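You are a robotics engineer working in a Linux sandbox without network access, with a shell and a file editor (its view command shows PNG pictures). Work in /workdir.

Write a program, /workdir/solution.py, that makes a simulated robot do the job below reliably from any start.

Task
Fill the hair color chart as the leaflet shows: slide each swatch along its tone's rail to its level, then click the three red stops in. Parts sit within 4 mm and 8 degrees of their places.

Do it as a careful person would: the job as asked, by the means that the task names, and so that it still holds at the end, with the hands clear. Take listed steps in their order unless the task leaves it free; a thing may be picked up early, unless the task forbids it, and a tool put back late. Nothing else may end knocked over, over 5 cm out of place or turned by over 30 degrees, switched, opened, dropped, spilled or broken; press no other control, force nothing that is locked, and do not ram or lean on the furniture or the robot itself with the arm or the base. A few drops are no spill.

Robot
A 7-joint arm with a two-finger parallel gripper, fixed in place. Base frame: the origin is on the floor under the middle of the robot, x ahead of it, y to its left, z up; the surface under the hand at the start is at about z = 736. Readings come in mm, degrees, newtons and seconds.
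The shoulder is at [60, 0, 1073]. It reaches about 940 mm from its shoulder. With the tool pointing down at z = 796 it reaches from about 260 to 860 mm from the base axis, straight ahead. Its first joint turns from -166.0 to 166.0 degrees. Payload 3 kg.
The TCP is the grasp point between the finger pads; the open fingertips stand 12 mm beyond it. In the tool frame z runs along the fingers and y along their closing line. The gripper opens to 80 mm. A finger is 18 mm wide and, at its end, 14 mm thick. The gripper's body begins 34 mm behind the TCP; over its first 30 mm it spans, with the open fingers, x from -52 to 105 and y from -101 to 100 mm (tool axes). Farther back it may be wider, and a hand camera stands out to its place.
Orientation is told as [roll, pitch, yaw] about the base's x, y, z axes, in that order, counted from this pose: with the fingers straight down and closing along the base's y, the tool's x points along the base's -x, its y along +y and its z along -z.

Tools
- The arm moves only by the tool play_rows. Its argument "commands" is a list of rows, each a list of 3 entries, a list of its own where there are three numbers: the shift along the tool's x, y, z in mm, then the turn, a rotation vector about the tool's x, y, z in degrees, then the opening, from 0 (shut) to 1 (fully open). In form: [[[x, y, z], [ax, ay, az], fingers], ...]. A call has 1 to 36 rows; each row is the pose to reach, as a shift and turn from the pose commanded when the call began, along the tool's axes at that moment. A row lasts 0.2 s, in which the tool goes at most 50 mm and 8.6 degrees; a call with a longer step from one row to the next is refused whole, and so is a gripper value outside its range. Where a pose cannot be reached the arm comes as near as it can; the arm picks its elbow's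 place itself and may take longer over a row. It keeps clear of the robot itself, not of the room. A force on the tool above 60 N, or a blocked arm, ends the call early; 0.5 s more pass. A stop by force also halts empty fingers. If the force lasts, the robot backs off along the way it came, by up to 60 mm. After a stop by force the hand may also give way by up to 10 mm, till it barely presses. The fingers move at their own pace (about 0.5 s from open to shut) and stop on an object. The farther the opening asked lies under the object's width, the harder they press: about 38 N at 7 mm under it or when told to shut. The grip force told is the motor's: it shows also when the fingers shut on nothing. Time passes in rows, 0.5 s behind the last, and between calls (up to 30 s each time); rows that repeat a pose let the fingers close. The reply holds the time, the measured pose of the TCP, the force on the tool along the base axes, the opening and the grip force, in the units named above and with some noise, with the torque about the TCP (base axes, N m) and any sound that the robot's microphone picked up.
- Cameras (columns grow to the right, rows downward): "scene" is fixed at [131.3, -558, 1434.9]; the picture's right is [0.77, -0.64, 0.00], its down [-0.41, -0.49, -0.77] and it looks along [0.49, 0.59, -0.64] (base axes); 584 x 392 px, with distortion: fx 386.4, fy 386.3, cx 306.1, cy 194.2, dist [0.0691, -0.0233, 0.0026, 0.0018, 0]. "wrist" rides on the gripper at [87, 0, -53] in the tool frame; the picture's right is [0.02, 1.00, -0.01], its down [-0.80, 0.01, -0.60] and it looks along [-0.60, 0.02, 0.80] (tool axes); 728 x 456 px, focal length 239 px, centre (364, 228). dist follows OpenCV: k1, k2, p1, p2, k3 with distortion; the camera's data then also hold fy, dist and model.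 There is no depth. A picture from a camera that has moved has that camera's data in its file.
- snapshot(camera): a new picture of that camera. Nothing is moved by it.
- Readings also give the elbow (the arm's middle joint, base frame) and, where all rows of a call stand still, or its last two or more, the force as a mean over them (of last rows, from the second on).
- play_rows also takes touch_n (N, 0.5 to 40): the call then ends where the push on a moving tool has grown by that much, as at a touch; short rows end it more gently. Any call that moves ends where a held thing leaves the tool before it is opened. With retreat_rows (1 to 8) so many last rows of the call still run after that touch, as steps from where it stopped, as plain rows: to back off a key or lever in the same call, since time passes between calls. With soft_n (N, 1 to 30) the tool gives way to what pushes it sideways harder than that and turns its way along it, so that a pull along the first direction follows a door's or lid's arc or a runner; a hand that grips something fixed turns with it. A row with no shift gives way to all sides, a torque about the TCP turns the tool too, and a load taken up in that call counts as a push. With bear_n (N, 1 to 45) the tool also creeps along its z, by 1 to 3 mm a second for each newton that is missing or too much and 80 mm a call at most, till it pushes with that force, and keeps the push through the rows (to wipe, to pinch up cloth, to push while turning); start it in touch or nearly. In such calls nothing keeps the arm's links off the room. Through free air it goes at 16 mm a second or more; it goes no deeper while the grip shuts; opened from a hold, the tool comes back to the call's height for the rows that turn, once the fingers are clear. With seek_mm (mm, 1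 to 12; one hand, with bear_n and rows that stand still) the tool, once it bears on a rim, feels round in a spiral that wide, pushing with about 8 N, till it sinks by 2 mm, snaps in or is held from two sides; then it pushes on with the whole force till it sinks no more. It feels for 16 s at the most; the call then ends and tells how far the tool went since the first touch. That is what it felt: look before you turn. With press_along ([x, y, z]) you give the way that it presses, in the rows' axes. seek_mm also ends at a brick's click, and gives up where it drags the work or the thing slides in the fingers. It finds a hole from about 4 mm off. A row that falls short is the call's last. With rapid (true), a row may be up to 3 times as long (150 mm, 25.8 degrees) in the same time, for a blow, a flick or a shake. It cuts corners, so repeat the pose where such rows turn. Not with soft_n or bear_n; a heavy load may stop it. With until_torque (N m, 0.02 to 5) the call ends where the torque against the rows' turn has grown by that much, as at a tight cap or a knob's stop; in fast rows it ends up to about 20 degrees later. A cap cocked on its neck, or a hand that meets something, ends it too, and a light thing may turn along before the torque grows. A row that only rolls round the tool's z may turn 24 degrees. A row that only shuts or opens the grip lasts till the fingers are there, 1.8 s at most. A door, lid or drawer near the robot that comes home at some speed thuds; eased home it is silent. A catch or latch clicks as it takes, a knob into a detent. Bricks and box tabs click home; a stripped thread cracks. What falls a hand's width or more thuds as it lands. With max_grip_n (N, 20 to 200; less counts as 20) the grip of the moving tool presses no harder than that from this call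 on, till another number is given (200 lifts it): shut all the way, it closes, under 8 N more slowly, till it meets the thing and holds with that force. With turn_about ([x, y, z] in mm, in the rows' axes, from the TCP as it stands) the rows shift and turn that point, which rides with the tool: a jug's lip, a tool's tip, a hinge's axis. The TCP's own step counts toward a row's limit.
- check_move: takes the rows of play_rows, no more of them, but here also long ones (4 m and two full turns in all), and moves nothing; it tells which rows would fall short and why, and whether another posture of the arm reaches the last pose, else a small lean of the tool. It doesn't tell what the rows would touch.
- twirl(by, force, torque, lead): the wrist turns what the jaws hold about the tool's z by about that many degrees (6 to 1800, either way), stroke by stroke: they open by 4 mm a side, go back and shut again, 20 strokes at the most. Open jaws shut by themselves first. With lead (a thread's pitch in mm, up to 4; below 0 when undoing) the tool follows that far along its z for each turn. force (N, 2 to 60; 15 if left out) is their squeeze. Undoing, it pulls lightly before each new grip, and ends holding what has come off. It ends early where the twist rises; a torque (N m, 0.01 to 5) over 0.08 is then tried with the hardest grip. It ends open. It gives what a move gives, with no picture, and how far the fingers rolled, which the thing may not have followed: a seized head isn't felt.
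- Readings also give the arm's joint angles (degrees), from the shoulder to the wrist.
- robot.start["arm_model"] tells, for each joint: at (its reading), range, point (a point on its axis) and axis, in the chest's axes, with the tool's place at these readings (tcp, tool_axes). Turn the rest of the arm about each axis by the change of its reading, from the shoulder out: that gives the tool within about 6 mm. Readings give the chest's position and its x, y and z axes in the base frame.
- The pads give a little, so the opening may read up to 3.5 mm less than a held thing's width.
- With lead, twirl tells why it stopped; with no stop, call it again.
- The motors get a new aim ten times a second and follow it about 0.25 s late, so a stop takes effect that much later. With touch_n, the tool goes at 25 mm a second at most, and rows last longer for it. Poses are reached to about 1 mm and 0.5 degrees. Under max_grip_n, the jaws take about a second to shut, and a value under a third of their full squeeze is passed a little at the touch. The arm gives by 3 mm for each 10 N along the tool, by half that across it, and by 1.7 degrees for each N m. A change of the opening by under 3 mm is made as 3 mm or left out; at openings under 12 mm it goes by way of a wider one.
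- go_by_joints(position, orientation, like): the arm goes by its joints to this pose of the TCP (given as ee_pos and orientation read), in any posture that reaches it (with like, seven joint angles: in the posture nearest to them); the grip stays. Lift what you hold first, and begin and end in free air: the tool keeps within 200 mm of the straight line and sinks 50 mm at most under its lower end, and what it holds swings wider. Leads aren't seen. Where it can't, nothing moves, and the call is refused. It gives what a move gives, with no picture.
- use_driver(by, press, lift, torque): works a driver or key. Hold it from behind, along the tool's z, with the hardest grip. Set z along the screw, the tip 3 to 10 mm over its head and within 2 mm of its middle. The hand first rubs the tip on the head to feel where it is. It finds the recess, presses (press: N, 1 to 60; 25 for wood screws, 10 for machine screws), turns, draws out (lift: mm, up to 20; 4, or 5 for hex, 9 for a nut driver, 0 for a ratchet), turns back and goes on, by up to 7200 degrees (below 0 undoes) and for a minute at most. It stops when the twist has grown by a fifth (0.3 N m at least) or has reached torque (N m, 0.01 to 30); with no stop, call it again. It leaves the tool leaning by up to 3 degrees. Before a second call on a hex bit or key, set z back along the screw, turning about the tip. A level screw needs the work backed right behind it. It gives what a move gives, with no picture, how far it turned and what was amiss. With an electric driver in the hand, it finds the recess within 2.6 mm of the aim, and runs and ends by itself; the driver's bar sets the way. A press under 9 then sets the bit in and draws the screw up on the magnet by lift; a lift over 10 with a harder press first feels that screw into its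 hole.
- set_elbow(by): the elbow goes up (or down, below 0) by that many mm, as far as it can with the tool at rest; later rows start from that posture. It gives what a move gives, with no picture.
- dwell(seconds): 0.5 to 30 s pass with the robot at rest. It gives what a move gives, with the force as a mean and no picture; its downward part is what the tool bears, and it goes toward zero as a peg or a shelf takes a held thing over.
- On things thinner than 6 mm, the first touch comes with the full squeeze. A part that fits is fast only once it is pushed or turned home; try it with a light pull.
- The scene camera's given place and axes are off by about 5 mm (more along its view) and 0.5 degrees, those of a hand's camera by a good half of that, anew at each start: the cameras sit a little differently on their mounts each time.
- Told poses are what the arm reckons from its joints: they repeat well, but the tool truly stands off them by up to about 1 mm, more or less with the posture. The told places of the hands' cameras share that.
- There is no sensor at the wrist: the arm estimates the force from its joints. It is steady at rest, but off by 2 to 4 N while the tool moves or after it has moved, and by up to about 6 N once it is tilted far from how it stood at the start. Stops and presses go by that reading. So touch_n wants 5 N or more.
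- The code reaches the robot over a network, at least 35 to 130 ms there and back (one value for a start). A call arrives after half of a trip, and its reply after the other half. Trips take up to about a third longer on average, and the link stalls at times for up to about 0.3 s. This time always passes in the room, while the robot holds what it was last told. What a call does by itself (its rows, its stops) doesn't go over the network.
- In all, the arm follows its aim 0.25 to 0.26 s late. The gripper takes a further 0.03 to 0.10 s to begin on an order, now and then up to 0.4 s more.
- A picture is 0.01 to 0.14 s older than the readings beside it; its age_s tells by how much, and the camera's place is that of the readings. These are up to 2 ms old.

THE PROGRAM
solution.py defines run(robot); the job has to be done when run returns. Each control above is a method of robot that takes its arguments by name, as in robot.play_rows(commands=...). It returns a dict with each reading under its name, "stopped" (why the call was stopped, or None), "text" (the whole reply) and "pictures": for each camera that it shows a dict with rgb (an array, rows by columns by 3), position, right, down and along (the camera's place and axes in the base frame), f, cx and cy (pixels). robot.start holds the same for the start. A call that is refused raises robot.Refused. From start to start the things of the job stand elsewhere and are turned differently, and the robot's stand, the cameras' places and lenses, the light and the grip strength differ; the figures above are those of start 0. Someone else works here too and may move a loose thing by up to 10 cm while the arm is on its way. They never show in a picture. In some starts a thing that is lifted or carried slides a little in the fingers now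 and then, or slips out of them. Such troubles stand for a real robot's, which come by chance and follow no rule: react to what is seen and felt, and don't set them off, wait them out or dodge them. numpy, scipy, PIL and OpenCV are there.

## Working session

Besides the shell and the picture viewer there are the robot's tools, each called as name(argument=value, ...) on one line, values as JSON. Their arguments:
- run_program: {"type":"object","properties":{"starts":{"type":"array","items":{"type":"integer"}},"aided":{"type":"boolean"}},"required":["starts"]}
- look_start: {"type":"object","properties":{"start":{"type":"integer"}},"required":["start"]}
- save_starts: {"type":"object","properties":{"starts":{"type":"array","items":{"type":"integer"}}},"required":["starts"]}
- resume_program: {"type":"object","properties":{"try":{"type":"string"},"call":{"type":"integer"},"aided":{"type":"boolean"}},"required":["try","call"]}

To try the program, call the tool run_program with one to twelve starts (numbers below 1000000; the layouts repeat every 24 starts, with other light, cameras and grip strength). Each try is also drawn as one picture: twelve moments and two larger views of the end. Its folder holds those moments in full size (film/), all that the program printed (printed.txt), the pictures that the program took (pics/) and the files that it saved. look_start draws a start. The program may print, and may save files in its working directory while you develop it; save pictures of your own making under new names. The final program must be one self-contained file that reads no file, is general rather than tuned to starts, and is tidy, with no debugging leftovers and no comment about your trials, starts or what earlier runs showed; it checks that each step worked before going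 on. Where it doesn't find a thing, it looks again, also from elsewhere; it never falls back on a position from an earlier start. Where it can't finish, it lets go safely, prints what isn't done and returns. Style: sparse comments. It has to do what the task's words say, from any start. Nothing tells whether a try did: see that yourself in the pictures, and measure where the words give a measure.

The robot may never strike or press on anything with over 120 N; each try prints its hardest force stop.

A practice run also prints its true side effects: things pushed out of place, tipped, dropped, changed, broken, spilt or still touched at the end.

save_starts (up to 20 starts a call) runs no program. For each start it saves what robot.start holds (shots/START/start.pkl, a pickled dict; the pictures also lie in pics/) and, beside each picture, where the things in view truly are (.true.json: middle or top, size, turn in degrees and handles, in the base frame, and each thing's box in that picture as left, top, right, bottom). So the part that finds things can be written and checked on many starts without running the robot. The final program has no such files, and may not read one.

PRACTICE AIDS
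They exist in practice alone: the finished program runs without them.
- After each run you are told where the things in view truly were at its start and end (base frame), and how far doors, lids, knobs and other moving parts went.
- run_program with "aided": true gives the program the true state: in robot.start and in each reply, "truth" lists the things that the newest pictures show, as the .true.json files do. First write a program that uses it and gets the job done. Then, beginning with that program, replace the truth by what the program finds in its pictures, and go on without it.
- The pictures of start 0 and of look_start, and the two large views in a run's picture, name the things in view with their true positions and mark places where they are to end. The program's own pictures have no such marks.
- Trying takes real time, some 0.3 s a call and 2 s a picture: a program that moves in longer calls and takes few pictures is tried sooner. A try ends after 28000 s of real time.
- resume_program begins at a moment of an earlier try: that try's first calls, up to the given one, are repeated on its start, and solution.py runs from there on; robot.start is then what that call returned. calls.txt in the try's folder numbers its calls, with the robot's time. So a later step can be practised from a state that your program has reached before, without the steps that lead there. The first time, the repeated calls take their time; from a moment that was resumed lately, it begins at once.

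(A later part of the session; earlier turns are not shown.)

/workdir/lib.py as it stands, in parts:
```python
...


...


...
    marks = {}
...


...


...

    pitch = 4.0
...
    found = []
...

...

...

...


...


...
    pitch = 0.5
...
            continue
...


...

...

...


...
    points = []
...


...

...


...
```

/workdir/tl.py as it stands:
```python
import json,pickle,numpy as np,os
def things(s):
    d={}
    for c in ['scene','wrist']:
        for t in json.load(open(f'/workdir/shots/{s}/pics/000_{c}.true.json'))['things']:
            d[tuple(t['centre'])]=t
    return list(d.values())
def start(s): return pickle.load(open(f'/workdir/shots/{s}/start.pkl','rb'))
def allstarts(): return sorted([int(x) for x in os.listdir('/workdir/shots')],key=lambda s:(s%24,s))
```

View /workdir/v/a.png

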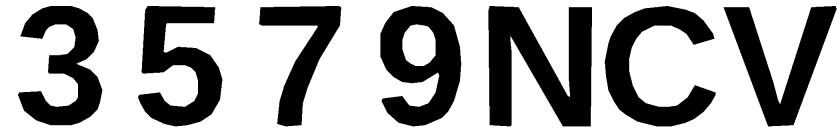

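```bash
cd /workdir
cat > src/10_base.py <<'EOF'
"""Fills the hair color chart: twelve swatches slid along their rails, then three stops clicked in.

Lengths are in mm and angles in degrees. The sizes of the chart and its parts are nominal:
they are multiplied by a scale that is measured on the board.
"""
import copy
import itertools
from dataclasses import dataclass
from functools import lru_cache

import cv2
import numpy as np
from scipy import ndimage
from scipy.optimize import least_squares, minimize
from scipy.spatial.transform import Rotation

UP = np.array([0.0, 0.0, 1.0])
TABLE_GUESS = 740.0

LEVELS, TONES = "3579", "NCV"
LABELS = [level + tone for level in LEVELS for tone in TONES]
STOP = "stop"

# Board frame: origin in the middle of the printed face, x along the rails toward their pockets.
BOARD_HALF, BOARD_THICKNESS = (114.5, 129.5), 12.0
RAIL_Y = {"N": 85.0, "C": 12.0, "V": -61.0}
LEVEL_X = {"3": -52.0, "5": -20.0, "7": 12.0, "9": 44.0}
POCKET_X = 77.4

# Part frame: origin in the middle of the top face, x along it, a swatch's hair toward -y.
# Boxes are given by two opposite corners; the first box is the one that is gripped.
PART_HEIGHT = 26.0
SWATCH_BOXES = np.array([[[-15.8, -6.2, -22], [15.8, 6.2, 0]],
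                         [[-15.5, -11, -26], [15.5, 11, -22]],
                         [[-12, -54, -23], [12, -6.2, -13.5]]])
STOP_BOXES = np.array([[[-12.0, -6, -18], [12, 6, 0]],
                       [[-16, -11, -26], [16, 11, -18]]])

# Outlines of the printed characters, 100 units high, around their middles.
GLYPHS = {
    "3": "-8,50 -15,48 -23,43 -29,36 -33,25 -15,23 -12,30 -4,35 5,35 11,31 13,24 12,16 6,10 -9,9 "
         "-9,-6 3,-6 11,-10 15,-15 15,-26 7,-33 -3,-34 -12,-29 -16,-21 -35,-23 -30,-37 -20,-46 "
         "-8,-50 9,-50 25,-42 33,-30 35,-20 31,-9 25,-3 13,2 22,6 28,12 32,21 31,30 27,40 16,48 9,50",
    "5": "-29,50 -32,-6 -14,-5 -6,1 4,1 13,-5 15,-12 15,-23 12,-29 4,-34 -8,-33 -13,-29 -17,-22 "
         "-35,-24 -29,-38 -24,-43 -13,-48 -4,-50 6,-49 17,-46 26,-40 33,-28 35,-11 32,-1 25,9 13,15 "
         "-2,16 -14,11 -12,35 29,35 29,50",
    "7": "-34,50 -34,34 15,34 -4,4 -13,-16 -17,-29 -19,-50 1,-50 2,-31 6,-18 16,6 34,34 34,50",
    "9": "-7,50 -22,45 -29,36 -33,27 -33,8 -28,-3 -22,-9 -15,-13 2,-13 16,-5 13,-22 7,-31 -1,-34 "
         "-9,-33 -15,-25 -32,-27 -27,-39 -18,-47 -6,-50 4,-49 18,-43 28,-29 33,-12 34,2 33,16 28,34 "
         "19,44 9,49 | -3,35 7,33 13,22 13,9 8,3 3,0 -4,0 -12,5 -15,14 -15,22 -13,28 -8,34",
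    "N": "-43,50 -43,-50 -24,-50 -25,26 19,-50 43,-50 43,50 24,50 25,-26 -19,50",
    "C": "-13,48 -30,40 -41,25 -46,4 -43,-20 -34,-36 -19,-46 -3,-50 9,-50 21,-47 36,-38 46,-23 29,-16 "
         "23,-26 14,-33 -1,-34 -12,-31 -18,-26 -23,-16 -26,-4 -26,6 -20,23 -15,29 -5,34 9,34 22,27 "
         "28,18 45,23 36,38 21,47 6,50",
    "V": "47,50 26,50 0,-32 -26,50 -47,50 -10,-50 10,-50",
}


class Trouble(Exception):
    """A step did not work out."""


def turn(vector):
    return Rotation.from_rotvec(np.asarray(vector, float), degrees=True).as_matrix()


def rotvec(matrix):
    return Rotation.from_matrix(matrix).as_rotvec(degrees=True)


def yawed(yaw):
    c, s = np.cos(np.radians(yaw)), np.sin(np.radians(yaw))
    return np.array([[c, -s, 0], [s, c, 0], [0, 0, 1.0]])


def heading(vector):
    return np.degrees(np.arctan2(vector[1], vector[0]))


def wrap(angle, middle=0.0):
    return (angle - middle + 180) % 360 - 180 + middle


def norm(vector):
    return np.linalg.norm(vector, axis=-1)


def unit(vector):
    return vector / np.maximum(norm(vector), 1e-9)[..., None]


def corners(box):
    return np.array(list(itertools.product(*np.transpose(box))), float)


def lattice(box, step):
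    """Points all over a box's surface."""
    low, high = np.array(box, float)
    ticks = [np.linspace(a, b, int(np.ceil((b - a) / step)) + 1) for a, b in zip(low, high)]
    points = np.stack(np.meshgrid(*ticks), -1).reshape(-1, 3)
    return points[((points == low) | (points == high)).any(1)]


def box_distance(points, box):
    """Distance of points from a box, negative inside it."""
    out = np.maximum(box[0] - points, points - box[1])
    return norm(np.maximum(out, 0)) + np.minimum(out.max(-1), 0)


def raster(half_x, half_y, pitch):
    """Points of the xy plane, laid out as the pixels of a picture seen from above."""
    nx, ny = int(round(half_x / pitch)), int(round(half_y / pitch))
    x, y = np.meshgrid(np.arange(-nx, nx + 1), np.arange(ny, -ny - 1, -1))
    return np.stack([x, y, 0 * x], -1) * float(pitch)


def standardized(values):
    return unit(values - values.mean(-1, keepdims=True))


def blur(image, sigma):
    return cv2.GaussianBlur(image, (0, 0), sigma)


@dataclass
class Frame:
    p: np.ndarray
    R: np.ndarray

    def __call__(self, points):
        return np.asarray(points, float) @ self.R.T + self.p

    def __matmul__(self, other):
        return Frame(self(other.p), self.R @ other.R)

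    def inverse(self):
        return Frame(-self.p @ self.R, self.R.T)

    def local(self, points):
        return (points - self.p) @ self.R

    def shifted(self, by):
        return Frame(self.p + by, self.R)

    def at_height(self, z):
        return self.shifted(UP * (z - self.p[2]))

    def nudged(self, shift, by=(0, 0, 0)):
        return self @ Frame(np.asarray(shift, float), turn(by))

    @property
    def yaw(self):
        return heading(self.R[:, 0])


EOF
cat > src/20_view.py <<'EOF'
def finger_boxes(opening):
    """Pads and flared upper parts of the fingers, in the tool frame."""
    y = opening / 2
    one = [[[-9, y, -7], [9, y + 14, 12]], [[-10, y + 8, -36], [10, y + 28, -9]]]
    return one + [[[a[0], -b[1], a[2]], [b[0], -a[1], b[2]]] for a, b in one]


class View:
    """A picture with the camera that took it."""

    def __init__(self, picture):
        self.rgb = np.asarray(picture["rgb"], np.float32)
        self.gray = self.rgb.mean(2)
        u, _, vt = np.linalg.svd(np.array([picture[axis] for axis in ("right", "down", "along")]).T)
        self.camera = Frame(np.array(picture["position"], float), u @ vt)
        self.focal = np.array([picture["f"], picture.get("fy", picture["f"])])
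        self.centre = np.array([picture["cx"], picture["cy"]]) - 0.5
        self.distortion = picture.get("dist")
        self.clear = np.ones(self.gray.shape, np.float32)

    def corrected(self, fix):
        view = copy.copy(self)
        view.camera = self.camera.nudged(fix[:3], fix[3:])
        return view

    def project(self, points):
        local = self.camera.local(points)
        xy = local[..., :2] / np.maximum(local[..., 2:], 1.0)
        if self.distortion is not None:
            r2 = np.minimum((xy ** 2).sum(-1, keepdims=True), 1.5)
            xy = xy * (1 + self.distortion[0] * r2 + self.distortion[1] * r2 ** 2)
        return np.clip(xy * self.focal + self.centre, -9999, 9999)

    def rays(self, pixels):
        xy = (np.asarray(pixels) - self.centre) / self.focal
        return unit(np.concatenate([xy, np.ones_like(xy[..., :1])], -1) @ self.camera.R.T)

    def on_level(self, pixels, z):
        rays = self.rays(pixels)
        return self.camera.p + rays * (z - self.camera.p[2]) / np.minimum(rays[..., 2:], -1e-3)

    def sample(self, image, points):
        pixels = self.project(points).astype(np.float32)
        if pixels.ndim == 2:
            return cv2.remap(image, pixels[None], None, cv2.INTER_LINEAR)[0]
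        return cv2.remap(image, pixels, None, cv2.INTER_LINEAR)

    def shows(self, points):
        return self.sample(self.clear, np.reshape(points, (-1, 3))).min() > 0.99

    def pixel_size(self, point):
        """The side of a pixel on a level surface at this point."""
        pixels = self.project(point + np.array([[0, 0, 0], [1, 0, 0], [0, 1, 0]]))
        return 1 / np.sqrt(abs(np.linalg.det(pixels[1:] - pixels[0])) + 1e-4)

    def paint(self, image, points, value):
        hull = cv2.convexHull(np.round(self.project(points)).astype(np.int32))
        cv2.fillConvexPoly(image, hull, value)

    def hide_hand(self, tool, opening):
        for box in finger_boxes(opening) + [[[-22, -100, -60], [22, 100, -35]]]:
            self.paint(self.clear, tool(corners(np.array(box) + [[-2], [2]])), 0)


EOF
cat > src/30_arm.py <<'EOF'
FINGERS_DOWN = np.diag([-1.0, 1.0, -1.0])
HAND_POINTS = np.vstack([lattice(box, 12) for box in (
    [[-22, -100, -60], [22, 100, -34]], [[-32, -103, -105], [32, 103, -60]],
    [[-52, -30, -105], [-22, 30, -45]], [[72, -20, -90], [118, 20, -42]],
    [[-60, -60, -250], [60, 60, -105]])])


def upright(p, yaw):
    return Frame(np.array(p, float), yawed(yaw) @ FINGERS_DOWN)


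def lean_of(tool):
    """The turn that takes straight-down fingers to those of this pose."""
    axis = np.cross(-UP, tool.R[:, 2])
    return unit(axis) * np.degrees(np.arctan2(norm(axis), -tool.R[2, 2]))


class Arm:
    """Moves the tool to poses in the base frame and takes pictures with the hand's camera."""

    def __init__(self, robot):
        self.robot = robot
        self.reading = robot.start
        self.aim = self.tool
        self.opening = self.width
        self.sounds = []
        self.camera_fix = np.zeros(6)
        self.mount = self.tool.inverse() @ View(robot.start["pictures"]["wrist"]).camera
        self.shoulder = np.array(robot.start["chest position"]) + [60, 0, 0]

    @property
    def tool(self):
        tilt = Rotation.from_euler("xyz", self.reading["orientation"], degrees=True).as_matrix()
        return Frame(np.array(self.reading["ee_pos"], float), tilt @ FINGERS_DOWN)

    @property
    def width(self):
        return self.reading["gripper_width"]

    @property
    def force(self):
        return np.array(self.reading["ft_force"])

    def azimuth(self, p):
        return heading(p - self.shoulder)

    def radius(self, p):
        return norm((p - self.shoulder)[..., :2])

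    def polar(self, radius, azimuth, z):
        return self.shoulder * [1, 1, 0] + yawed(azimuth) @ [radius, 0, z]

    def posture(self, tool):
        """The distance from shoulder to wrist and the last joint's angle at this pose, roughly."""
        along = tool.R[:, 2]
        out = tool.p - self.shoulder
        out = unit(out - along * (out @ along))
        stretch = norm(tool.p - 207 * along - 88 * out - self.shoulder)
        return stretch, wrap(-heading([-out @ tool.R[:, 0], -out @ tool.R[:, 1]]), -45)

    def reaches(self, tool, stretch_limit=714):
        stretch, roll = self.posture(tool)
        return 225 < stretch < stretch_limit and -200 < roll < 110

    def path(self, start, goal, step):
        """Poses along a straight way that rounds the base and keeps the wrist within its turn."""
        leans = [lean_of(pose) for pose in (start, goal)]
        spins = [wrap(heading(-turn(-lean) @ pose.R[:, 0]) - self.azimuth(pose.p), 45)
                 + self.azimuth(pose.p) for lean, pose in zip(leans, (start, goal))]
        nearest = min(self.radius(start.p), self.radius(goal.p), 400)

        def between(t):
            p = start.p + t * (goal.p - start.p)
            p = self.polar(max(self.radius(p), nearest), self.azimuth(p), p[2])
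            lean = turn(leans[0] + t * (leans[1] - leans[0]))
            return Frame(p, lean @ yawed(spins[0] + t * (spins[1] - spins[0])) @ FINGERS_DOWN)

        fine = [between(t) for t in np.linspace(0, 1, 11)]
        pace = max(max(norm(b.p - a.p) / step, norm(rotvec(a.R.T @ b.R)) / 7.5)
                   for a, b in zip(fine, fine[1:]))
        count = max(1, int(np.ceil(10 * pace - 1e-6)))
        return [between((k + 1) / count) for k in range(count)]

    def play(self, poses, **options):
        """Runs through the poses; False if the arm stopped early."""
        for first in range(0, len(poses), 36):
            batch = poses[first:first + 36]
            rows = [[self.aim.local(pose.p).tolist(), rotvec(self.aim.R.T @ pose.R).tolist(),
                     float(np.clip(self.opening / 80, 0, 1))] for pose in batch]
            self.reading = self.robot.play_rows(commands=rows, **options)
            if self.reading.get("heard"):
                self.sounds.append(str(self.reading["heard"]))
            if self.reading["stopped"]:
                self.aim = self.tool
                return False
            self.aim = batch[-1]
        return True

    def move(self, goal, step=40, **options):
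        return self.play(self.path(self.aim, goal, step), **options)

    def fly(self, goals, step=40):
        """A move through free air, after which the aim is squared with the readings."""
        stops = [self.aim] + list(goals)
        poses = [pose for a, b in zip(stops, stops[1:]) for pose in self.path(a, b, step)]
        if not self.play(poses + poses[-1:]):
            raise Trouble("the arm was stopped on its way")
        twist = rotvec(self.aim.R.T @ self.tool.R)
        arrived = norm(self.tool.p - self.aim.p) < 4 and norm(twist) < 2
        self.aim = Frame(self.tool.p, self.aim.R @ turn(twist * (0.25 if arrived else 1)))
        return arrived

    def grip(self, opening):
        self.opening = opening
        self.play([self.aim] * 4)

    def look(self):
        view = View(self.robot.snapshot(camera="wrist")["pictures"]["wrist"])
        tool = view.camera @ self.mount.inverse()
        view = view.corrected(self.camera_fix)
        view.hide_hand(tool, self.width)
        return view

    def viewpoint(self, target, yaw, distance, pitch=0.0, off_axis=15.0):
        """The tool's pose from which the camera sees the target clear of the fingers."""
        tool = Frame(np.zeros(3), yawed(yaw) @ turn([0, pitch, 0]) @ FINGERS_DOWN)
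        sight = (tool @ self.mount).nudged([0, 0, 0], [off_axis, 0, 0])
        return tool.shifted(target - sight([0, 0, distance]))


EOF
cat > src/40_board.py <<'EOF'
def label_glyphs(label, x, y, height):
    """Places a level's digit and a tone's letter side by side: (character, x, y, height) for each."""
    digit_x, letter_x, size = {"N": (-0.540, 0.395, 0.99), "C": (-0.532, 0.405, 1.0),
                               "V": (-0.500, 0.423, 1.04)}[label[1]]
    digit_size = {"3": 1.02, "5": 1.01, "7": 0.995, "9": 1.02}[label[0]]
    letter_size = 1.025 if label[1] == "C" else 1.0
    return ((label[0], x + digit_x * height, y, height * size * digit_size),
            (label[1], x + letter_x * height, y, height * size * letter_size))


@lru_cache(maxsize=None)
def ink(glyphs, middle, half, pitch):
    """A picture of printed characters: 0 on the ink and 1 on the paper."""
    rows, columns = raster(*half, pitch).shape[:2]
    fine = int(np.clip(pitch / 0.05, 4, 10))
    image = np.ones((rows * fine, columns * fine), np.uint8)
    for character, x, y, height in glyphs:
        outlines = [np.array([pair.split(",") for pair in outline.split()], float) * height / 100
                    for outline in GLYPHS[character].split("|")]
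        pixels = [((outline + [x, y] - middle) * [1, -1] / pitch + [columns / 2, rows / 2]) * fine
                  for outline in outlines]
        cv2.fillPoly(image, [np.floor(outline).astype(np.int32) for outline in pixels], 0)
    return cv2.resize(image.astype(np.float32), (columns, rows), interpolation=cv2.INTER_AREA)


def board_marks():
    """The print on the board, by name: its characters, its middle and its half size."""
    marks = {}
    for label in LABELS:
        middle = (LEVEL_X[label[0]], RAIL_Y[label[1]] - 26.93)
        marks[label] = (label_glyphs(label, *middle, 11.5), middle, (13, 7.5))
    for level, x in zip(LEVELS, (-52.65, -20.3, 11.75, 43.7)):
        marks[level] = (((level, x, 115.2, 21.6),), (x, 116.5), (10, 11))
    for tone, x in zip(TONES, (-94.0, -93.6, -93.75)):
        marks[tone] = (((tone, x, RAIL_Y[tone] + 1, 25.4),), (-98, RAIL_Y[tone] + 1), (11, 14.5))
    return marks


MARKS = board_marks()


def best_match(image, template):
    """The best correlation, and its offset from the middle in pixels (right, up)."""
    scores = cv2.matchTemplate(image, template, cv2.TM_CCOEFF_NORMED)
    _, best, _, (x, y) = cv2.minMaxLoc(scores)
    if not (0 < x < scores.shape[1] - 1 and 0 < y < scores.shape[0] - 1):
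        return 0.0, np.zeros(3)
    dx, dy = [0.5 * (a - c) / min(a - 2 * b + c, -1e-9)
              for a, b, c in (scores[y, x - 1:x + 2], scores[y - 1:y + 2, x])]
    return best, np.array([x + dx - (scores.shape[1] - 1) / 2, (scores.shape[0] - 1) / 2 - y - dy, 0])


def board_sketch(pitch):
    half = (BOARD_HALF[0] + 14, BOARD_HALF[1] + 14)
    image = ink(sum((mark[0] for mark in MARKS.values()), ()), (0, 0), half, 1.0).copy()
    x, y, _ = np.moveaxis(raster(*half, 1.0), -1, 0)
    for rail in RAIL_Y.values():
        off = abs(y - rail)
        hollow = (x > -66) & (x < 94) & (off < np.where(x > 61, 11.5, 7))
        image[(x > -74) & (x < 99) & (off < 15) & ~hollow] = 0.45
        image[(abs(x + 94) < 17) & (abs(y - rail + 22) < 5)] = 0.7
    image[(abs(x) > BOARD_HALF[0]) | (abs(y) > BOARD_HALF[1])] = 0.45
    points = raster(half[0] - pitch, half[1] - pitch, pitch)
    pixels = (points[..., :2] * [1, -1] + [x.max(), y.max()]).astype(np.float32)
    return cv2.remap(blur(image, pitch / 2), pixels, None, cv2.INTER_LINEAR), points


def spot_board(view, around, reach, scales=(0.94, 1.0, 1.06)):
    """Searches a picture for the board's overall look: gives a score, its frame and its scale."""
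    def detail(image):
        return blur(image, 0.8) - 0.8 * blur(image, 4)

    pitch = 4.0
    sketch, points = board_sketch(pitch)
    sketch = detail(sketch)
    whiteness = blur(view.rgb.min(2), max(0.5, 1.5 / view.pixel_size(around)))
    field = raster(reach + 150, reach + 150, pitch)
    found = []
    for scale, yaw in itertools.product(scales, range(0, 360, 6)):
        frame = Frame(around, yawed(yaw))
        score, offset = best_match(detail(view.sample(whiteness, frame(field * scale))), sketch)
        found.append((score, *frame(offset * pitch * scale)[:2], yaw, 100 * scale))

    def placed(x):
        return Frame(np.array([x[0], x[1], around[2]]), yawed(x[2]))

    def mismatch(x):
        seen = detail(view.sample(whiteness, placed(x)(points * x[3] / 100)))
        return -standardized(seen.ravel()) @ standardized(sketch.ravel())

    x, cost = descend(mismatch, max(found)[1:], [2, 2, 2, 2])
    return -cost, placed(x), x[3] / 100


def descend(cost, start, steps, tolerance=0.03):
    simplex = np.array(start, float) + np.vstack([np.zeros(len(steps)), np.diag(steps)])
    fit = minimize(cost, simplex[0], method="Nelder-Mead",
                   options={"initial_simplex": simplex, "xatol": tolerance, "fatol": 1e-3, "maxfev": 400})
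    return fit.x, fit.fun


def find_marks(view, board, scale, slack, names=tuple(MARKS)):
    """Finds print near where it is expected: gives its places on the board and in the picture."""
    pitch = 0.5
    places, pixels = [], []
    for glyphs, middle, half in (MARKS[name] for name in names):
        place = np.array([*middle, 0.0])
        if not view.shows(board((place + raster(*half, 4)) * scale)):
            continue
        softness = 0.6 * view.pixel_size(board(place * scale)) / pitch
        window = board((place + raster(half[0] + slack, half[1] + slack, pitch)) * scale)
        score, offset = best_match(view.sample(view.gray, window),
                                   blur(ink(glyphs, middle, half, pitch), softness))
        if score > 0.82:
            places.append(place)
            pixels.append(view.project(board((place + offset * pitch) * scale)))
    return np.reshape(places, (-1, 3)), np.reshape(pixels, (-1, 2))


def calibrate(views, board, scale):
    """Fits the board's frame and scale together with the error in the hand camera's told place."""
    fix = np.zeros(6)
    fix_spread, arm_spread = np.repeat([4.0, 0.4], 3), np.repeat([0.3, 0.05], 3)
    for slack in (12, 4):
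        seen = [(view, *find_marks(view.corrected(fix), board, scale, slack)) for view in views]
        seen = [sight for sight in seen if len(sight[1]) >= 5]
        if len(seen) < 4:
            raise Trouble("the board's print is not readable")

        def errors(x):
            frame = Frame(x[6:9], yawed(x[9]))
            wobbles = x[11:].reshape(-1, 6)
            misses = [view.corrected(x[:6] + wobble).project(frame(places * x[10])) - pixels
                      for (view, places, pixels), wobble in zip(seen, wobbles)]
            return np.concatenate([np.vstack(misses).ravel() / 0.2, x[:6] / fix_spread,
                                   (wobbles / arm_spread).ravel()])

        start = np.concatenate([fix, board.p, [board.yaw, scale], np.zeros(6 * len(seen))])
        x = least_squares(errors, start, loss="soft_l1", f_scale=2, x_scale="jac", max_nfev=60).x
        fix, board, scale = x[:6], Frame(x[6:9], yawed(x[9])), x[10]
        if slack == 4 and np.median(abs(errors(x))) > 2:
            raise Trouble("the pictures of the board disagree")
    return fix, board, scale


def triangulate(views):
    """Points in space of the features that pairs of pictures share."""
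    sift, matcher = cv2.SIFT_create(contrastThreshold=0.02), cv2.BFMatcher()
    features = []
    for view in views:
        keys, codes = sift.detectAndCompute(view.gray.astype(np.uint8), view.clear.astype(np.uint8))
        if len(keys) > 1:
            features.append((view.camera.p, view.rays([key.pt for key in keys]), codes))
    points = []
    for (pa, rays_a, codes_a), (pb, rays_b, codes_b) in itertools.combinations(features, 2):
        for best, second in matcher.knnMatch(codes_a, codes_b, 2):
            a, b = rays_a[best.queryIdx], rays_b[best.trainIdx]
            if best.distance < 0.8 * second.distance and a @ b < 0.99:
                ta, tb = np.linalg.solve([[1, -a @ b], [a @ b, -1]], [a @ (pb - pa), b @ (pb - pa)])
                if min(ta, tb) > 100 and norm(pa + ta * a - pb - tb * b) < 2:
                    points.append(pa + ta * a)
    return np.reshape(points, (-1, 3))


@dataclass
class Leaflet:
    """The leaflet's stand as an obstacle: a wedge whose frame has x across its front edge, inward."""
    frame: Frame
    half_width: float
    slope: float

    def distance(self, points):
        x, y, z = self.frame.local(points).T
        front = (self.slope * z - x) / np.hypot(1, self.slope)
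        return np.max([front, abs(y) - self.half_width, z - 310], 0)


def find_leaflet(views, board, table):
    points = triangulate(views) - UP * table
    points = points[(points[:, 2] > 35) & (points[:, 2] < 300) & (norm((points - board.p)[:, :2]) < 650)]
    best = np.zeros(len(points), bool)
    picks = np.random.default_rng(0).integers(len(points), size=(3000, 3)) if len(points) else []
    for a, b, c in (points[pick] for pick in picks):
        normal = unit(np.cross(b - a, c - a))
        if 0.3 < abs(normal[2]) < 0.7:
            best = max(best, abs((points - a) @ normal) < 3, key=np.count_nonzero)
    if best.sum() < 40:
        raise Trouble("the leaflet's stand is not found")
    points = points[best]
    points = points[(norm(points[:, None] - points) < 40).sum(1) > 3]
    middle = points.mean(0)
    normal = np.linalg.svd(points - middle, full_matrices=False)[2][2]
    normal = normal * np.sign(normal[2])
    slope = normal[2] / norm(normal[:2])
    frame = Frame(middle, yawed(heading(-normal)))
    across = frame.local(points)[:, 1]
    foot = frame.nudged([-slope * middle[2], (across.min() + across.max()) / 2, 0]).at_height(table)
    return Leaflet(foot, max(np.ptp(across) / 2 + 25, 200), slope)


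EOF
cat > src/collect.py <<'EOF'
import pickle, time
def run(robot):
    arm=Arm(robot); truth=robot.start['truth']; log={'truth':truth}
    t0=time.time()
    score,board,scale=spot_board(View(robot.start['pictures']['scene']),np.array([560,220,TABLE_GUESS+12]),420)
    print('scene',score,board.p,board.yaw,scale,time.time()-t0)
    az=arm.azimuth(board.p)
    arm.fly([arm.viewpoint(board.p,az,290,15)])
    views=[arm.look()]
    score,board,scale=spot_board(views[0],board.p,120)
    print('wrist',score,board.p,board.yaw,scale)
    for yaw,dist,pitch in [(0,190,35),(-70,190,5),(0,210,-22),(70,190,5),(140,200,0)]:
        ok=arm.fly([arm.viewpoint(board.p,az+yaw,dist,pitch)]); views.append(arm.look())
        print(ok,arm.tool.p,np.round(arm.posture(arm.tool)),arm.reading['joint angles'])
    t0=time.time()
    fix,board,scale=calibrate(views,board,scale); arm.camera_fix=fix
    table=board.p[2]-12*scale
    print('CAL',fix.round(2),board.p.round(2),round(board.yaw,2),round(scale,4),round(table,2),truth[0],time.time()-t0)
    lv=[]
    for side,z in [(14,170),(0,290),(-14,170)]:
        arm.fly([Frame(arm.polar(620,az+side,table+z),yawed(az)@turn([0,-25,0])@FINGERS_DOWN)]); lv.append(arm.look())
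    try: leaf=find_leaflet(lv,board,table); print('LEAF',leaf.frame.p,leaf.frame.yaw,leaf.half_width,leaf.slope)
    except Trouble as e: print('LEAF',e); return
    sv=[]
    for r,azs in [(720,(-36,-12,12,36)),(560,(45,15,-15,-45)),(400,(-40,0,40))]:
        for a in azs:
            arm.fly([upright(arm.polar(r,az+a,table+150),az+a)]); sv.append(arm.look())
    cl=[]
    def block(t):
        return Frame(np.array([*t['centre'][:2],table+26*scale]),yawed(t['yaw'])).nudged([0,21.5*scale*('swatch' in t['name']),0])
    for i,t in sorted(list(enumerate(truth))[1:],key=lambda t:arm.azimuth(block(t[1]).p)):
        f=block(t)
        for yaw in sorted([f.yaw,f.yaw+180],key=lambda y:abs(wrap(y-arm.azimuth(f.p)-20)))+[arm.azimuth(f.p)]:
            g=upright(f.p+UP*55,yaw).nudged([-55*(i%2),0,0])
            if arm.reaches(g,700) and leaf.distance(g(HAND_POINTS)).min()>25: break
        else: continue
        if min(leaf.distance(q(HAND_POINTS)).min() for q in arm.path(arm.aim,g,30))<15: continue
        arm.fly([g]); cl.append((i,arm.look()))
    def pack(v): return dict(rgb=v.rgb.astype(np.uint8),position=v.camera.p,right=v.camera.R[:,0],down=v.camera.R[:,1],along=v.camera.R[:,2],f=v.focal[0],cx=364.,cy=228.,clear=v.clear.astype(bool))
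    log.update(fix=fix,board=(board.p,board.R),scale=scale,table=table,cal=[pack(v) for v in views],leaf=[pack(v) for v in lv],survey=[pack(v) for v in sv],close=[(i,pack(v)) for i,v in cl])
    pickle.dump(log,open('log.pkl','wb'))
EOF
cat src/[1-4]0_*.py > lib.py; cat lib.py src/collect.py > solution.py
cat > t1.py <<'EOF'
from lib import *
from tl import *
import time
A=[]
for s in allstarts():
    t0=time.time(); T=things(s)
    sc,b,k=spot_board(View(start(s)['pictures']['scene']),np.array([560,220,752.]),420)
    print(s,round(sc,2),(b.p-T[0]['centre'])[:2].round(),round(wrap(b.yaw-T[0]['yaw'])),round(k-T[0]['size'][1]/260,2),round(time.time()-t0,1),end=' | ')
    a0=heading(np.array(T[0]['centre'])-[60,0,0])
    A+=[(norm((np.array(t['centre'])-[60,0,0])[:2]),heading(np.array(t['centre'])-[60,0,0])-a0) for t in T[1:]]
A=np.array(A);print()
for r in range(300,900,100):
    m=(A[:,0]>r)&(A[:,0]<r+100); print(r,m.sum(),A[m,1].min().round(),A[m,1].max().round())
EOF
python3 t1.py
```

```text
0 0.88 [-11.  -8.] 0 -0.01 1.1 | 24 0.9 [-9. 14.] 0 -0.01 1.1 | 48 0.88 [-13.  -6.] 1 -0.01 1.2 | 72 0.91 [-13.   3.] 0 -0.0 1.1 | 96 -0.0 [-181.  749.] 153 0.06 1.1 | 1 0.89 [4. 1.] 0 0.0 1.2 | 25 0.86 [-4. -9.] 0 -0.01 1.2 | 2 0.87 [  5. -32.] 0 0.03 1.2 | 26 -0.0 [-402.  761.] 85 0.06 1.2 | 3 -0.0 [-172.  771.] -25 -0.08 1.2 | 27 0.83 [-16. -26.] 0 -0.01 1.2 | 4 -0.0 [ 85. 675.] 35 0.12 1.1 | 28 0.91 [13.  7.] 0 0.0 1.1 | 5 0.89 [9. 0.] 1 0.01 1.1 | 29 -0.0 [-70. 882.] 57 0.0 1.1 | 6 -0.0 [-141.  799.] 34 0.1 1.1 | 30 0.92 [ -7. -10.] 0 -0.01 1.1 | 7 0.91 [ 9. -5.] 0 0.01 1.1 | 31 0.92 [9. 0.] 0 0.01 1.1 | 8 -0.0 [ 364. -787.] 52 0.13 1.1 | 32 -0.0 [ 539. -653.] -20 0.13 1.1 | 9 -0.0 [ 375. -764.] -148 0.06 1.0 | 33 -0.0 [ 432. -688.] -142 0.0 1.1 | 10 -0.0 [ 462. -746.] -154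 -0.04 1.1 | 34 -0.0 [ 532. -648.] -142 -0.04 1.1 | 58 0.89 [ 13. -17.] 0 0.01 1.2 | 11 0.91 [2. 8.] 0 -0.01 1.3 | 35 0.9 [7. 1.] 0 0.0 1.2 | 12 0.84 [-4.  3.] 0 0.0 1.2 | 13 0.91 [ -7. -13.] 0 -0.0 1.2 | 14 0.85 [16.  8.] 1 0.02 1.2 | 15 0.88 [-8. 19.] 0 -0.01 1.2 | 16 0.89 [ 4. 12.] 0 0.02 1.2 | 17 0.91 [ 9. 12.] 0 -0.01 1.2 | 41 -0.0 [ 478. -724.] 149 0.1 1.3 | 65 0.87 [15.  3.] -1 0.02 1.3 | 18 0.85 [-2. 24.] 0 -0.02 1.4 | 42 0.87 [-12. -13.] 0 -0.02 1.3 | 19 -0.0 [-399.  743.] 64 0.07 1.3 | 20 0.89 [-15.   3.] 0 -0.0 1.3 | 44 -0.0 [-57. 756.] -145 0.03 1.3 | 21 -0.0 [-199.  739.] 65 0.05 1.3 | 22 -0.0 [ 187. -844.] 95 0.04 1.3 | 23 0.88 [8. 9.] 0 0.01 1.3 | 
300 47 -35.0 47.0
400 127 -49.0 44.0
500 119 -52.0 53.0
600 169 -47.0 44.0
700 146 -42.0 41.0
800 52 -33.0 38.0
```

```bash
cd /workdir; python3 - <<'EOF'
p='src/40_board.py'; s=open(p).read()
s=s.replace("""    scores = cv2.matchTemplate(image, template, cv2.TM_CCOEFF_NORMED)
""","""    image = image.copy()
    image[::2, ::2] += 1  # keeps the correlation defined where the picture is blank
    scores = cv2.matchTemplate(image, template, cv2.TM_CCOEFF_NORMED)
""")
open(p,'w').write(s)
EOF
cat src/[1-4]0_*.py > lib.py; cat lib.py src/collect.py > solution.py; python3 t1.py | tr '|' '\n' | awk '{printf "%s ",$2}'
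```

```text
0.88 0.9 0.88 0.91 0.88 0.89 0.86 0.87 0.91 0.89 0.83 0.89 0.91 0.89 0.86 0.91 0.92 0.91 0.92 0.92 0.88 0.87 0.84 0.9 0.91 0.89 0.91 0.9 0.84 0.91 0.85 0.88 0.89 0.91 0.89 0.87 0.85 0.87 0.89 0.89 0.87 0.91 0.84 0.88  47 127 119 169 146 52 
```

run_program(starts=[4,23], aided=true)

```text
start 4: the program ran to its end; ended at 91 s after 66 calls; force stops 0; side effects: none; picture: runs/008_start4/film.png
truly, at the start (base frame, mm): color chart board middle [700.0, 146.0, 744.0], turned -101.0 degrees; hair swatch middle [591.0, -99.0, 745.0], turned -86.0 degrees; hair swatch middle [592.0, -238.0, 745.0], turned -21.0 degrees; hair swatch middle [428.0, 278.0, 745.0], turned 45.0 degrees; hair swatch middle [406.0, -221.0, 745.0], turned -4.0 degrees; hair swatch middle [690.0, 452.0, 745.0], turned 116.0 degrees; hair swatch middle [789.0, 464.0, 745.0], turned 43.0 degrees; hair swatch middle [646.0, 325.0, 745.0], turned 20.0 degrees; hair swatch middle [477.0, 11.0, 745.0], turned 9.0 degrees; hair swatch middle [693.0, -89.0, 745.0], turned 26.0 degrees; hair swatch middle [780.0, 324.0, 745.0], turned -80.0 degrees; hair swatch middle [636.0, -328.0, 745.0], turned 170.0 degrees; hair swatch middle [799.0, 275.0, 745.0], turned 86.0 degrees; rail stop middle [390.0, 1.0, 745.0], turned -29.0 degrees; rail stop middle [693.0, 355.0, 745.0], turned -175.0 degrees; rail stop middle [779.0, -128.0, 745.0], turned 87.0 degrees
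truly, at the end (base frame, mm): color chart board middle [700.0, 146.0, 744.0], turned -101.0 degrees; hair swatch middle [646.0, -25.0, 745.0], turned -87.0 degrees; hair swatch middle [592.0, -238.0, 745.0], turned -21.0 degrees; hair swatch middle [428.0, 278.0, 745.0], turned 45.0 degrees; hair swatch middle [690.0, 452.0, 745.0], turned 116.0 degrees; hair swatch middle [789.0, 464.0, 745.0], turned 43.0 degrees; hair swatch middle [646.0, 325.0, 745.0], turned 20.0 degrees; hair swatch middle [693.0, -89.0, 745.0], turned 26.0 degrees; hair swatch middle [780.0, 324.0, 745.0], turned -80.0 degrees; hair swatch middle [636.0, -328.0, 745.0], turned 170.0 degrees; hair swatch middle [799.0, 275.0, 745.0], turned 86.0 degrees; rail stop middle [693.0, 355.0, 745.0], turned -175.0 degrees; rail stop middle [779.0, -128.0, 745.0], turned 87.0 degrees
scene 0.8928959965705872 [715.76756448 146.98567518 752.        ] -100.6370218287601 0.9432850594531805 1.3449790477752686
wrist 0.8887249827384949 [701.82899    144.65574465 752.        ] -101.28242902833013 0.9150404740992987
False [776.1 182.1 962.2] [719.   2.] [12.6, 66.2, 5.5, 27.2, -4.2, 102.5, 2.6]
True [740.2 112.4 878.5] [609.  66.] [13.2, 38.5, -5.6, 91.1, 10.0, 53.1, 60.0]
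True [672.  154.2 902.2] [472.   2.] [9.9, 21.5, 3.6, 125.2, -7.0, 11.5, 6.9]
True [693.2 193.9 878.1] [582. -64.] [3.8, 35.1, 16.1, 98.6, -18.2, 50.8, -53.2]
True [664.8 146.8 891.9] [ 535. -139.] [-15.8, 29.7, 31.4, 110.5, -21.2, 45.4, -125.4]
CAL [-0.45 -1.95  0.59 -0.11 -0.03 -0.07] [699.7  143.92 742.94] -101.31 0.9408 731.65 {'name': 'color chart board', 'centre': [700.0, 146.0, 744.0], 'size': [217.0, 245.0, 23.0], 'yaw': -101.0, 'tilt': 0, 'foot_top_z': [733.0, 755.0]} 0.36337757110595703
LEAF [871.3666474  210.48842105 731.65261984] -3.676905071918671 236.39922764986392 0.5782839575474453

start 23: the program ran to its end; ended at 104 s after 70 calls; force stops 0; side effects: none; picture: runs/008_start23/film.png
truly, at the start (base frame, mm): color chart board middle [632.0, 85.0, 756.0], turned -96.0 degrees; hair swatch middle [721.0, 311.0, 757.0], turned 119.0 degrees; hair swatch middle [492.0, -237.0, 757.0], turned -69.0 degrees; hair swatch middle [641.0, 391.0, 757.0], turned -150.0 degrees; hair swatch middle [723.0, 381.0, 757.0], turned 147.0 degrees; hair swatch middle [406.0, 284.0, 757.0], turned 127.0 degrees; hair swatch middle [432.0, 468.0, 757.0], turned 82.0 degrees; hair swatch middle [669.0, -275.0, 757.0], turned 137.0 degrees; hair swatch middle [455.0, 219.0, 757.0], turned 104.0 degrees; hair swatch middle [483.0, -98.0, 757.0], turned 157.0 degrees; hair swatch middle [626.0, 290.0, 757.0], turned 154.0 degrees; hair swatch middle [671.0, -98.0, 757.0], turned -95.0 degrees; hair swatch middle [410.0, 70.0, 757.0], turned 1.0 degrees; rail stop middle [746.0, -98.0, 757.0], turned -48.0 degrees; rail stop middle [528.0, 442.0, 757.0], turned -152.0 degrees; rail stop middle [649.0, -221.0, 757.0], turned 174.0 degrees
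truly, at the end (base frame, mm): color chart board middle [632.0, 85.0, 756.0], turned -96.0 degrees; hair swatch middle [721.0, 311.0, 757.0], turned 119.0 degrees; hair swatch middle [492.0, -237.0, 757.0], turned -69.0 degrees; hair swatch middle [641.0, 391.0, 757.0], turned -150.0 degrees; hair swatch middle [723.0, 381.0, 757.0], turned 147.0 degrees; hair swatch middle [406.0, 284.0, 757.0], turned 127.0 degrees; hair swatch middle [432.0, 468.0, 757.0], turned 82.0 degrees; hair swatch middle [669.0, -275.0, 757.0], turned 137.0 degrees; hair swatch middle [455.0, 219.0, 757.0], turned 104.0 degrees; hair swatch middle [483.0, -98.0, 757.0], turned 157.0 degrees; hair swatch middle [626.0, 290.0, 757.0], turned 154.0 degrees; hair swatch middle [671.0, -98.0, 757.0], turned -95.0 degrees; hair swatch middle [410.0, 70.0, 757.0], turned 1.0 degrees; rail stop middle [746.0, -98.0, 757.0], turned -48.0 degrees; rail stop middle [528.0, 442.0, 757.0], turned -152.0 degrees; rail stop middle [649.0, -221.0, 757.0], turned 174.0 degrees
scene 0.8822166323661804 [640.04872717  93.68941367 752.        ] -95.98366481441286 1.0820787941240138 1.3251569271087646
wrist 0.8391457200050354 [635.66733454  83.09664373 752.        ] -95.50613862316844 1.0751992050892327
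False [738.5  88.9 855.3] [719.  -1.] [11.1, 73.5, -11.1, 30.0, 8.9, 108.9, -3.6]
True [650.   32.4 877.5] [511.  62.] [30.9, 27.0, -29.8, 115.7, 25.1, 45.5, 45.5]
True [614.5  65.4 903.7] [400.  -3.] [23.2, 12.8, -13.5, 139.2, 21.2, 6.9, -19.5]
True [657.5 131.3 877.6] [532. -66.] [22.0, 26.7, -9.2, 111.9, -0.2, 43.8, -65.6]
True [609.7 112.9 890.7] [ 474. -138.] [6.8, 17.3, 4.8, 124.9, -2.3, 37.9, -136.0]
CAL [ 0.43 -2.93  0.26 -0.13 -0.03  0.21] [631.85  83.86 755.27] -96.0 1.0656 742.48 {'name': 'color chart board', 'centre': [632.0, 85.0, 756.0], 'size': [246.0, 278.0, 26.0], 'yaw': -96.0, 'tilt': 0, 'foot_top_z': [743.0, 769.0]} 0.3289601802825928
LEAF [824.52354138  13.04793612 742.47898323] -3.2622967163289878 225.50653707826848 0.5779333638207196
```

```bash
cd /workdir; python3 - <<'EOF'
p='src/collect.py'; s=open(p).read()
s=s.replace("""        ok=arm.fly([arm.viewpoint""","""        while pitch>0 and not arm.reaches(arm.viewpoint(board.p,az+yaw,dist,pitch),690): pitch-=3
        ok=arm.fly([arm.viewpoint""")
s=s.replace("        print(ok,arm","        if not ok: print(ok,arm").replace(",truth[0],time.time()-t0)",")").replace("print('scene'","#").replace("print('wrist'","#")
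open(p,'w').write(s)
EOF
cat lib.py src/collect.py > solution.py
```

```text
(no output)
```

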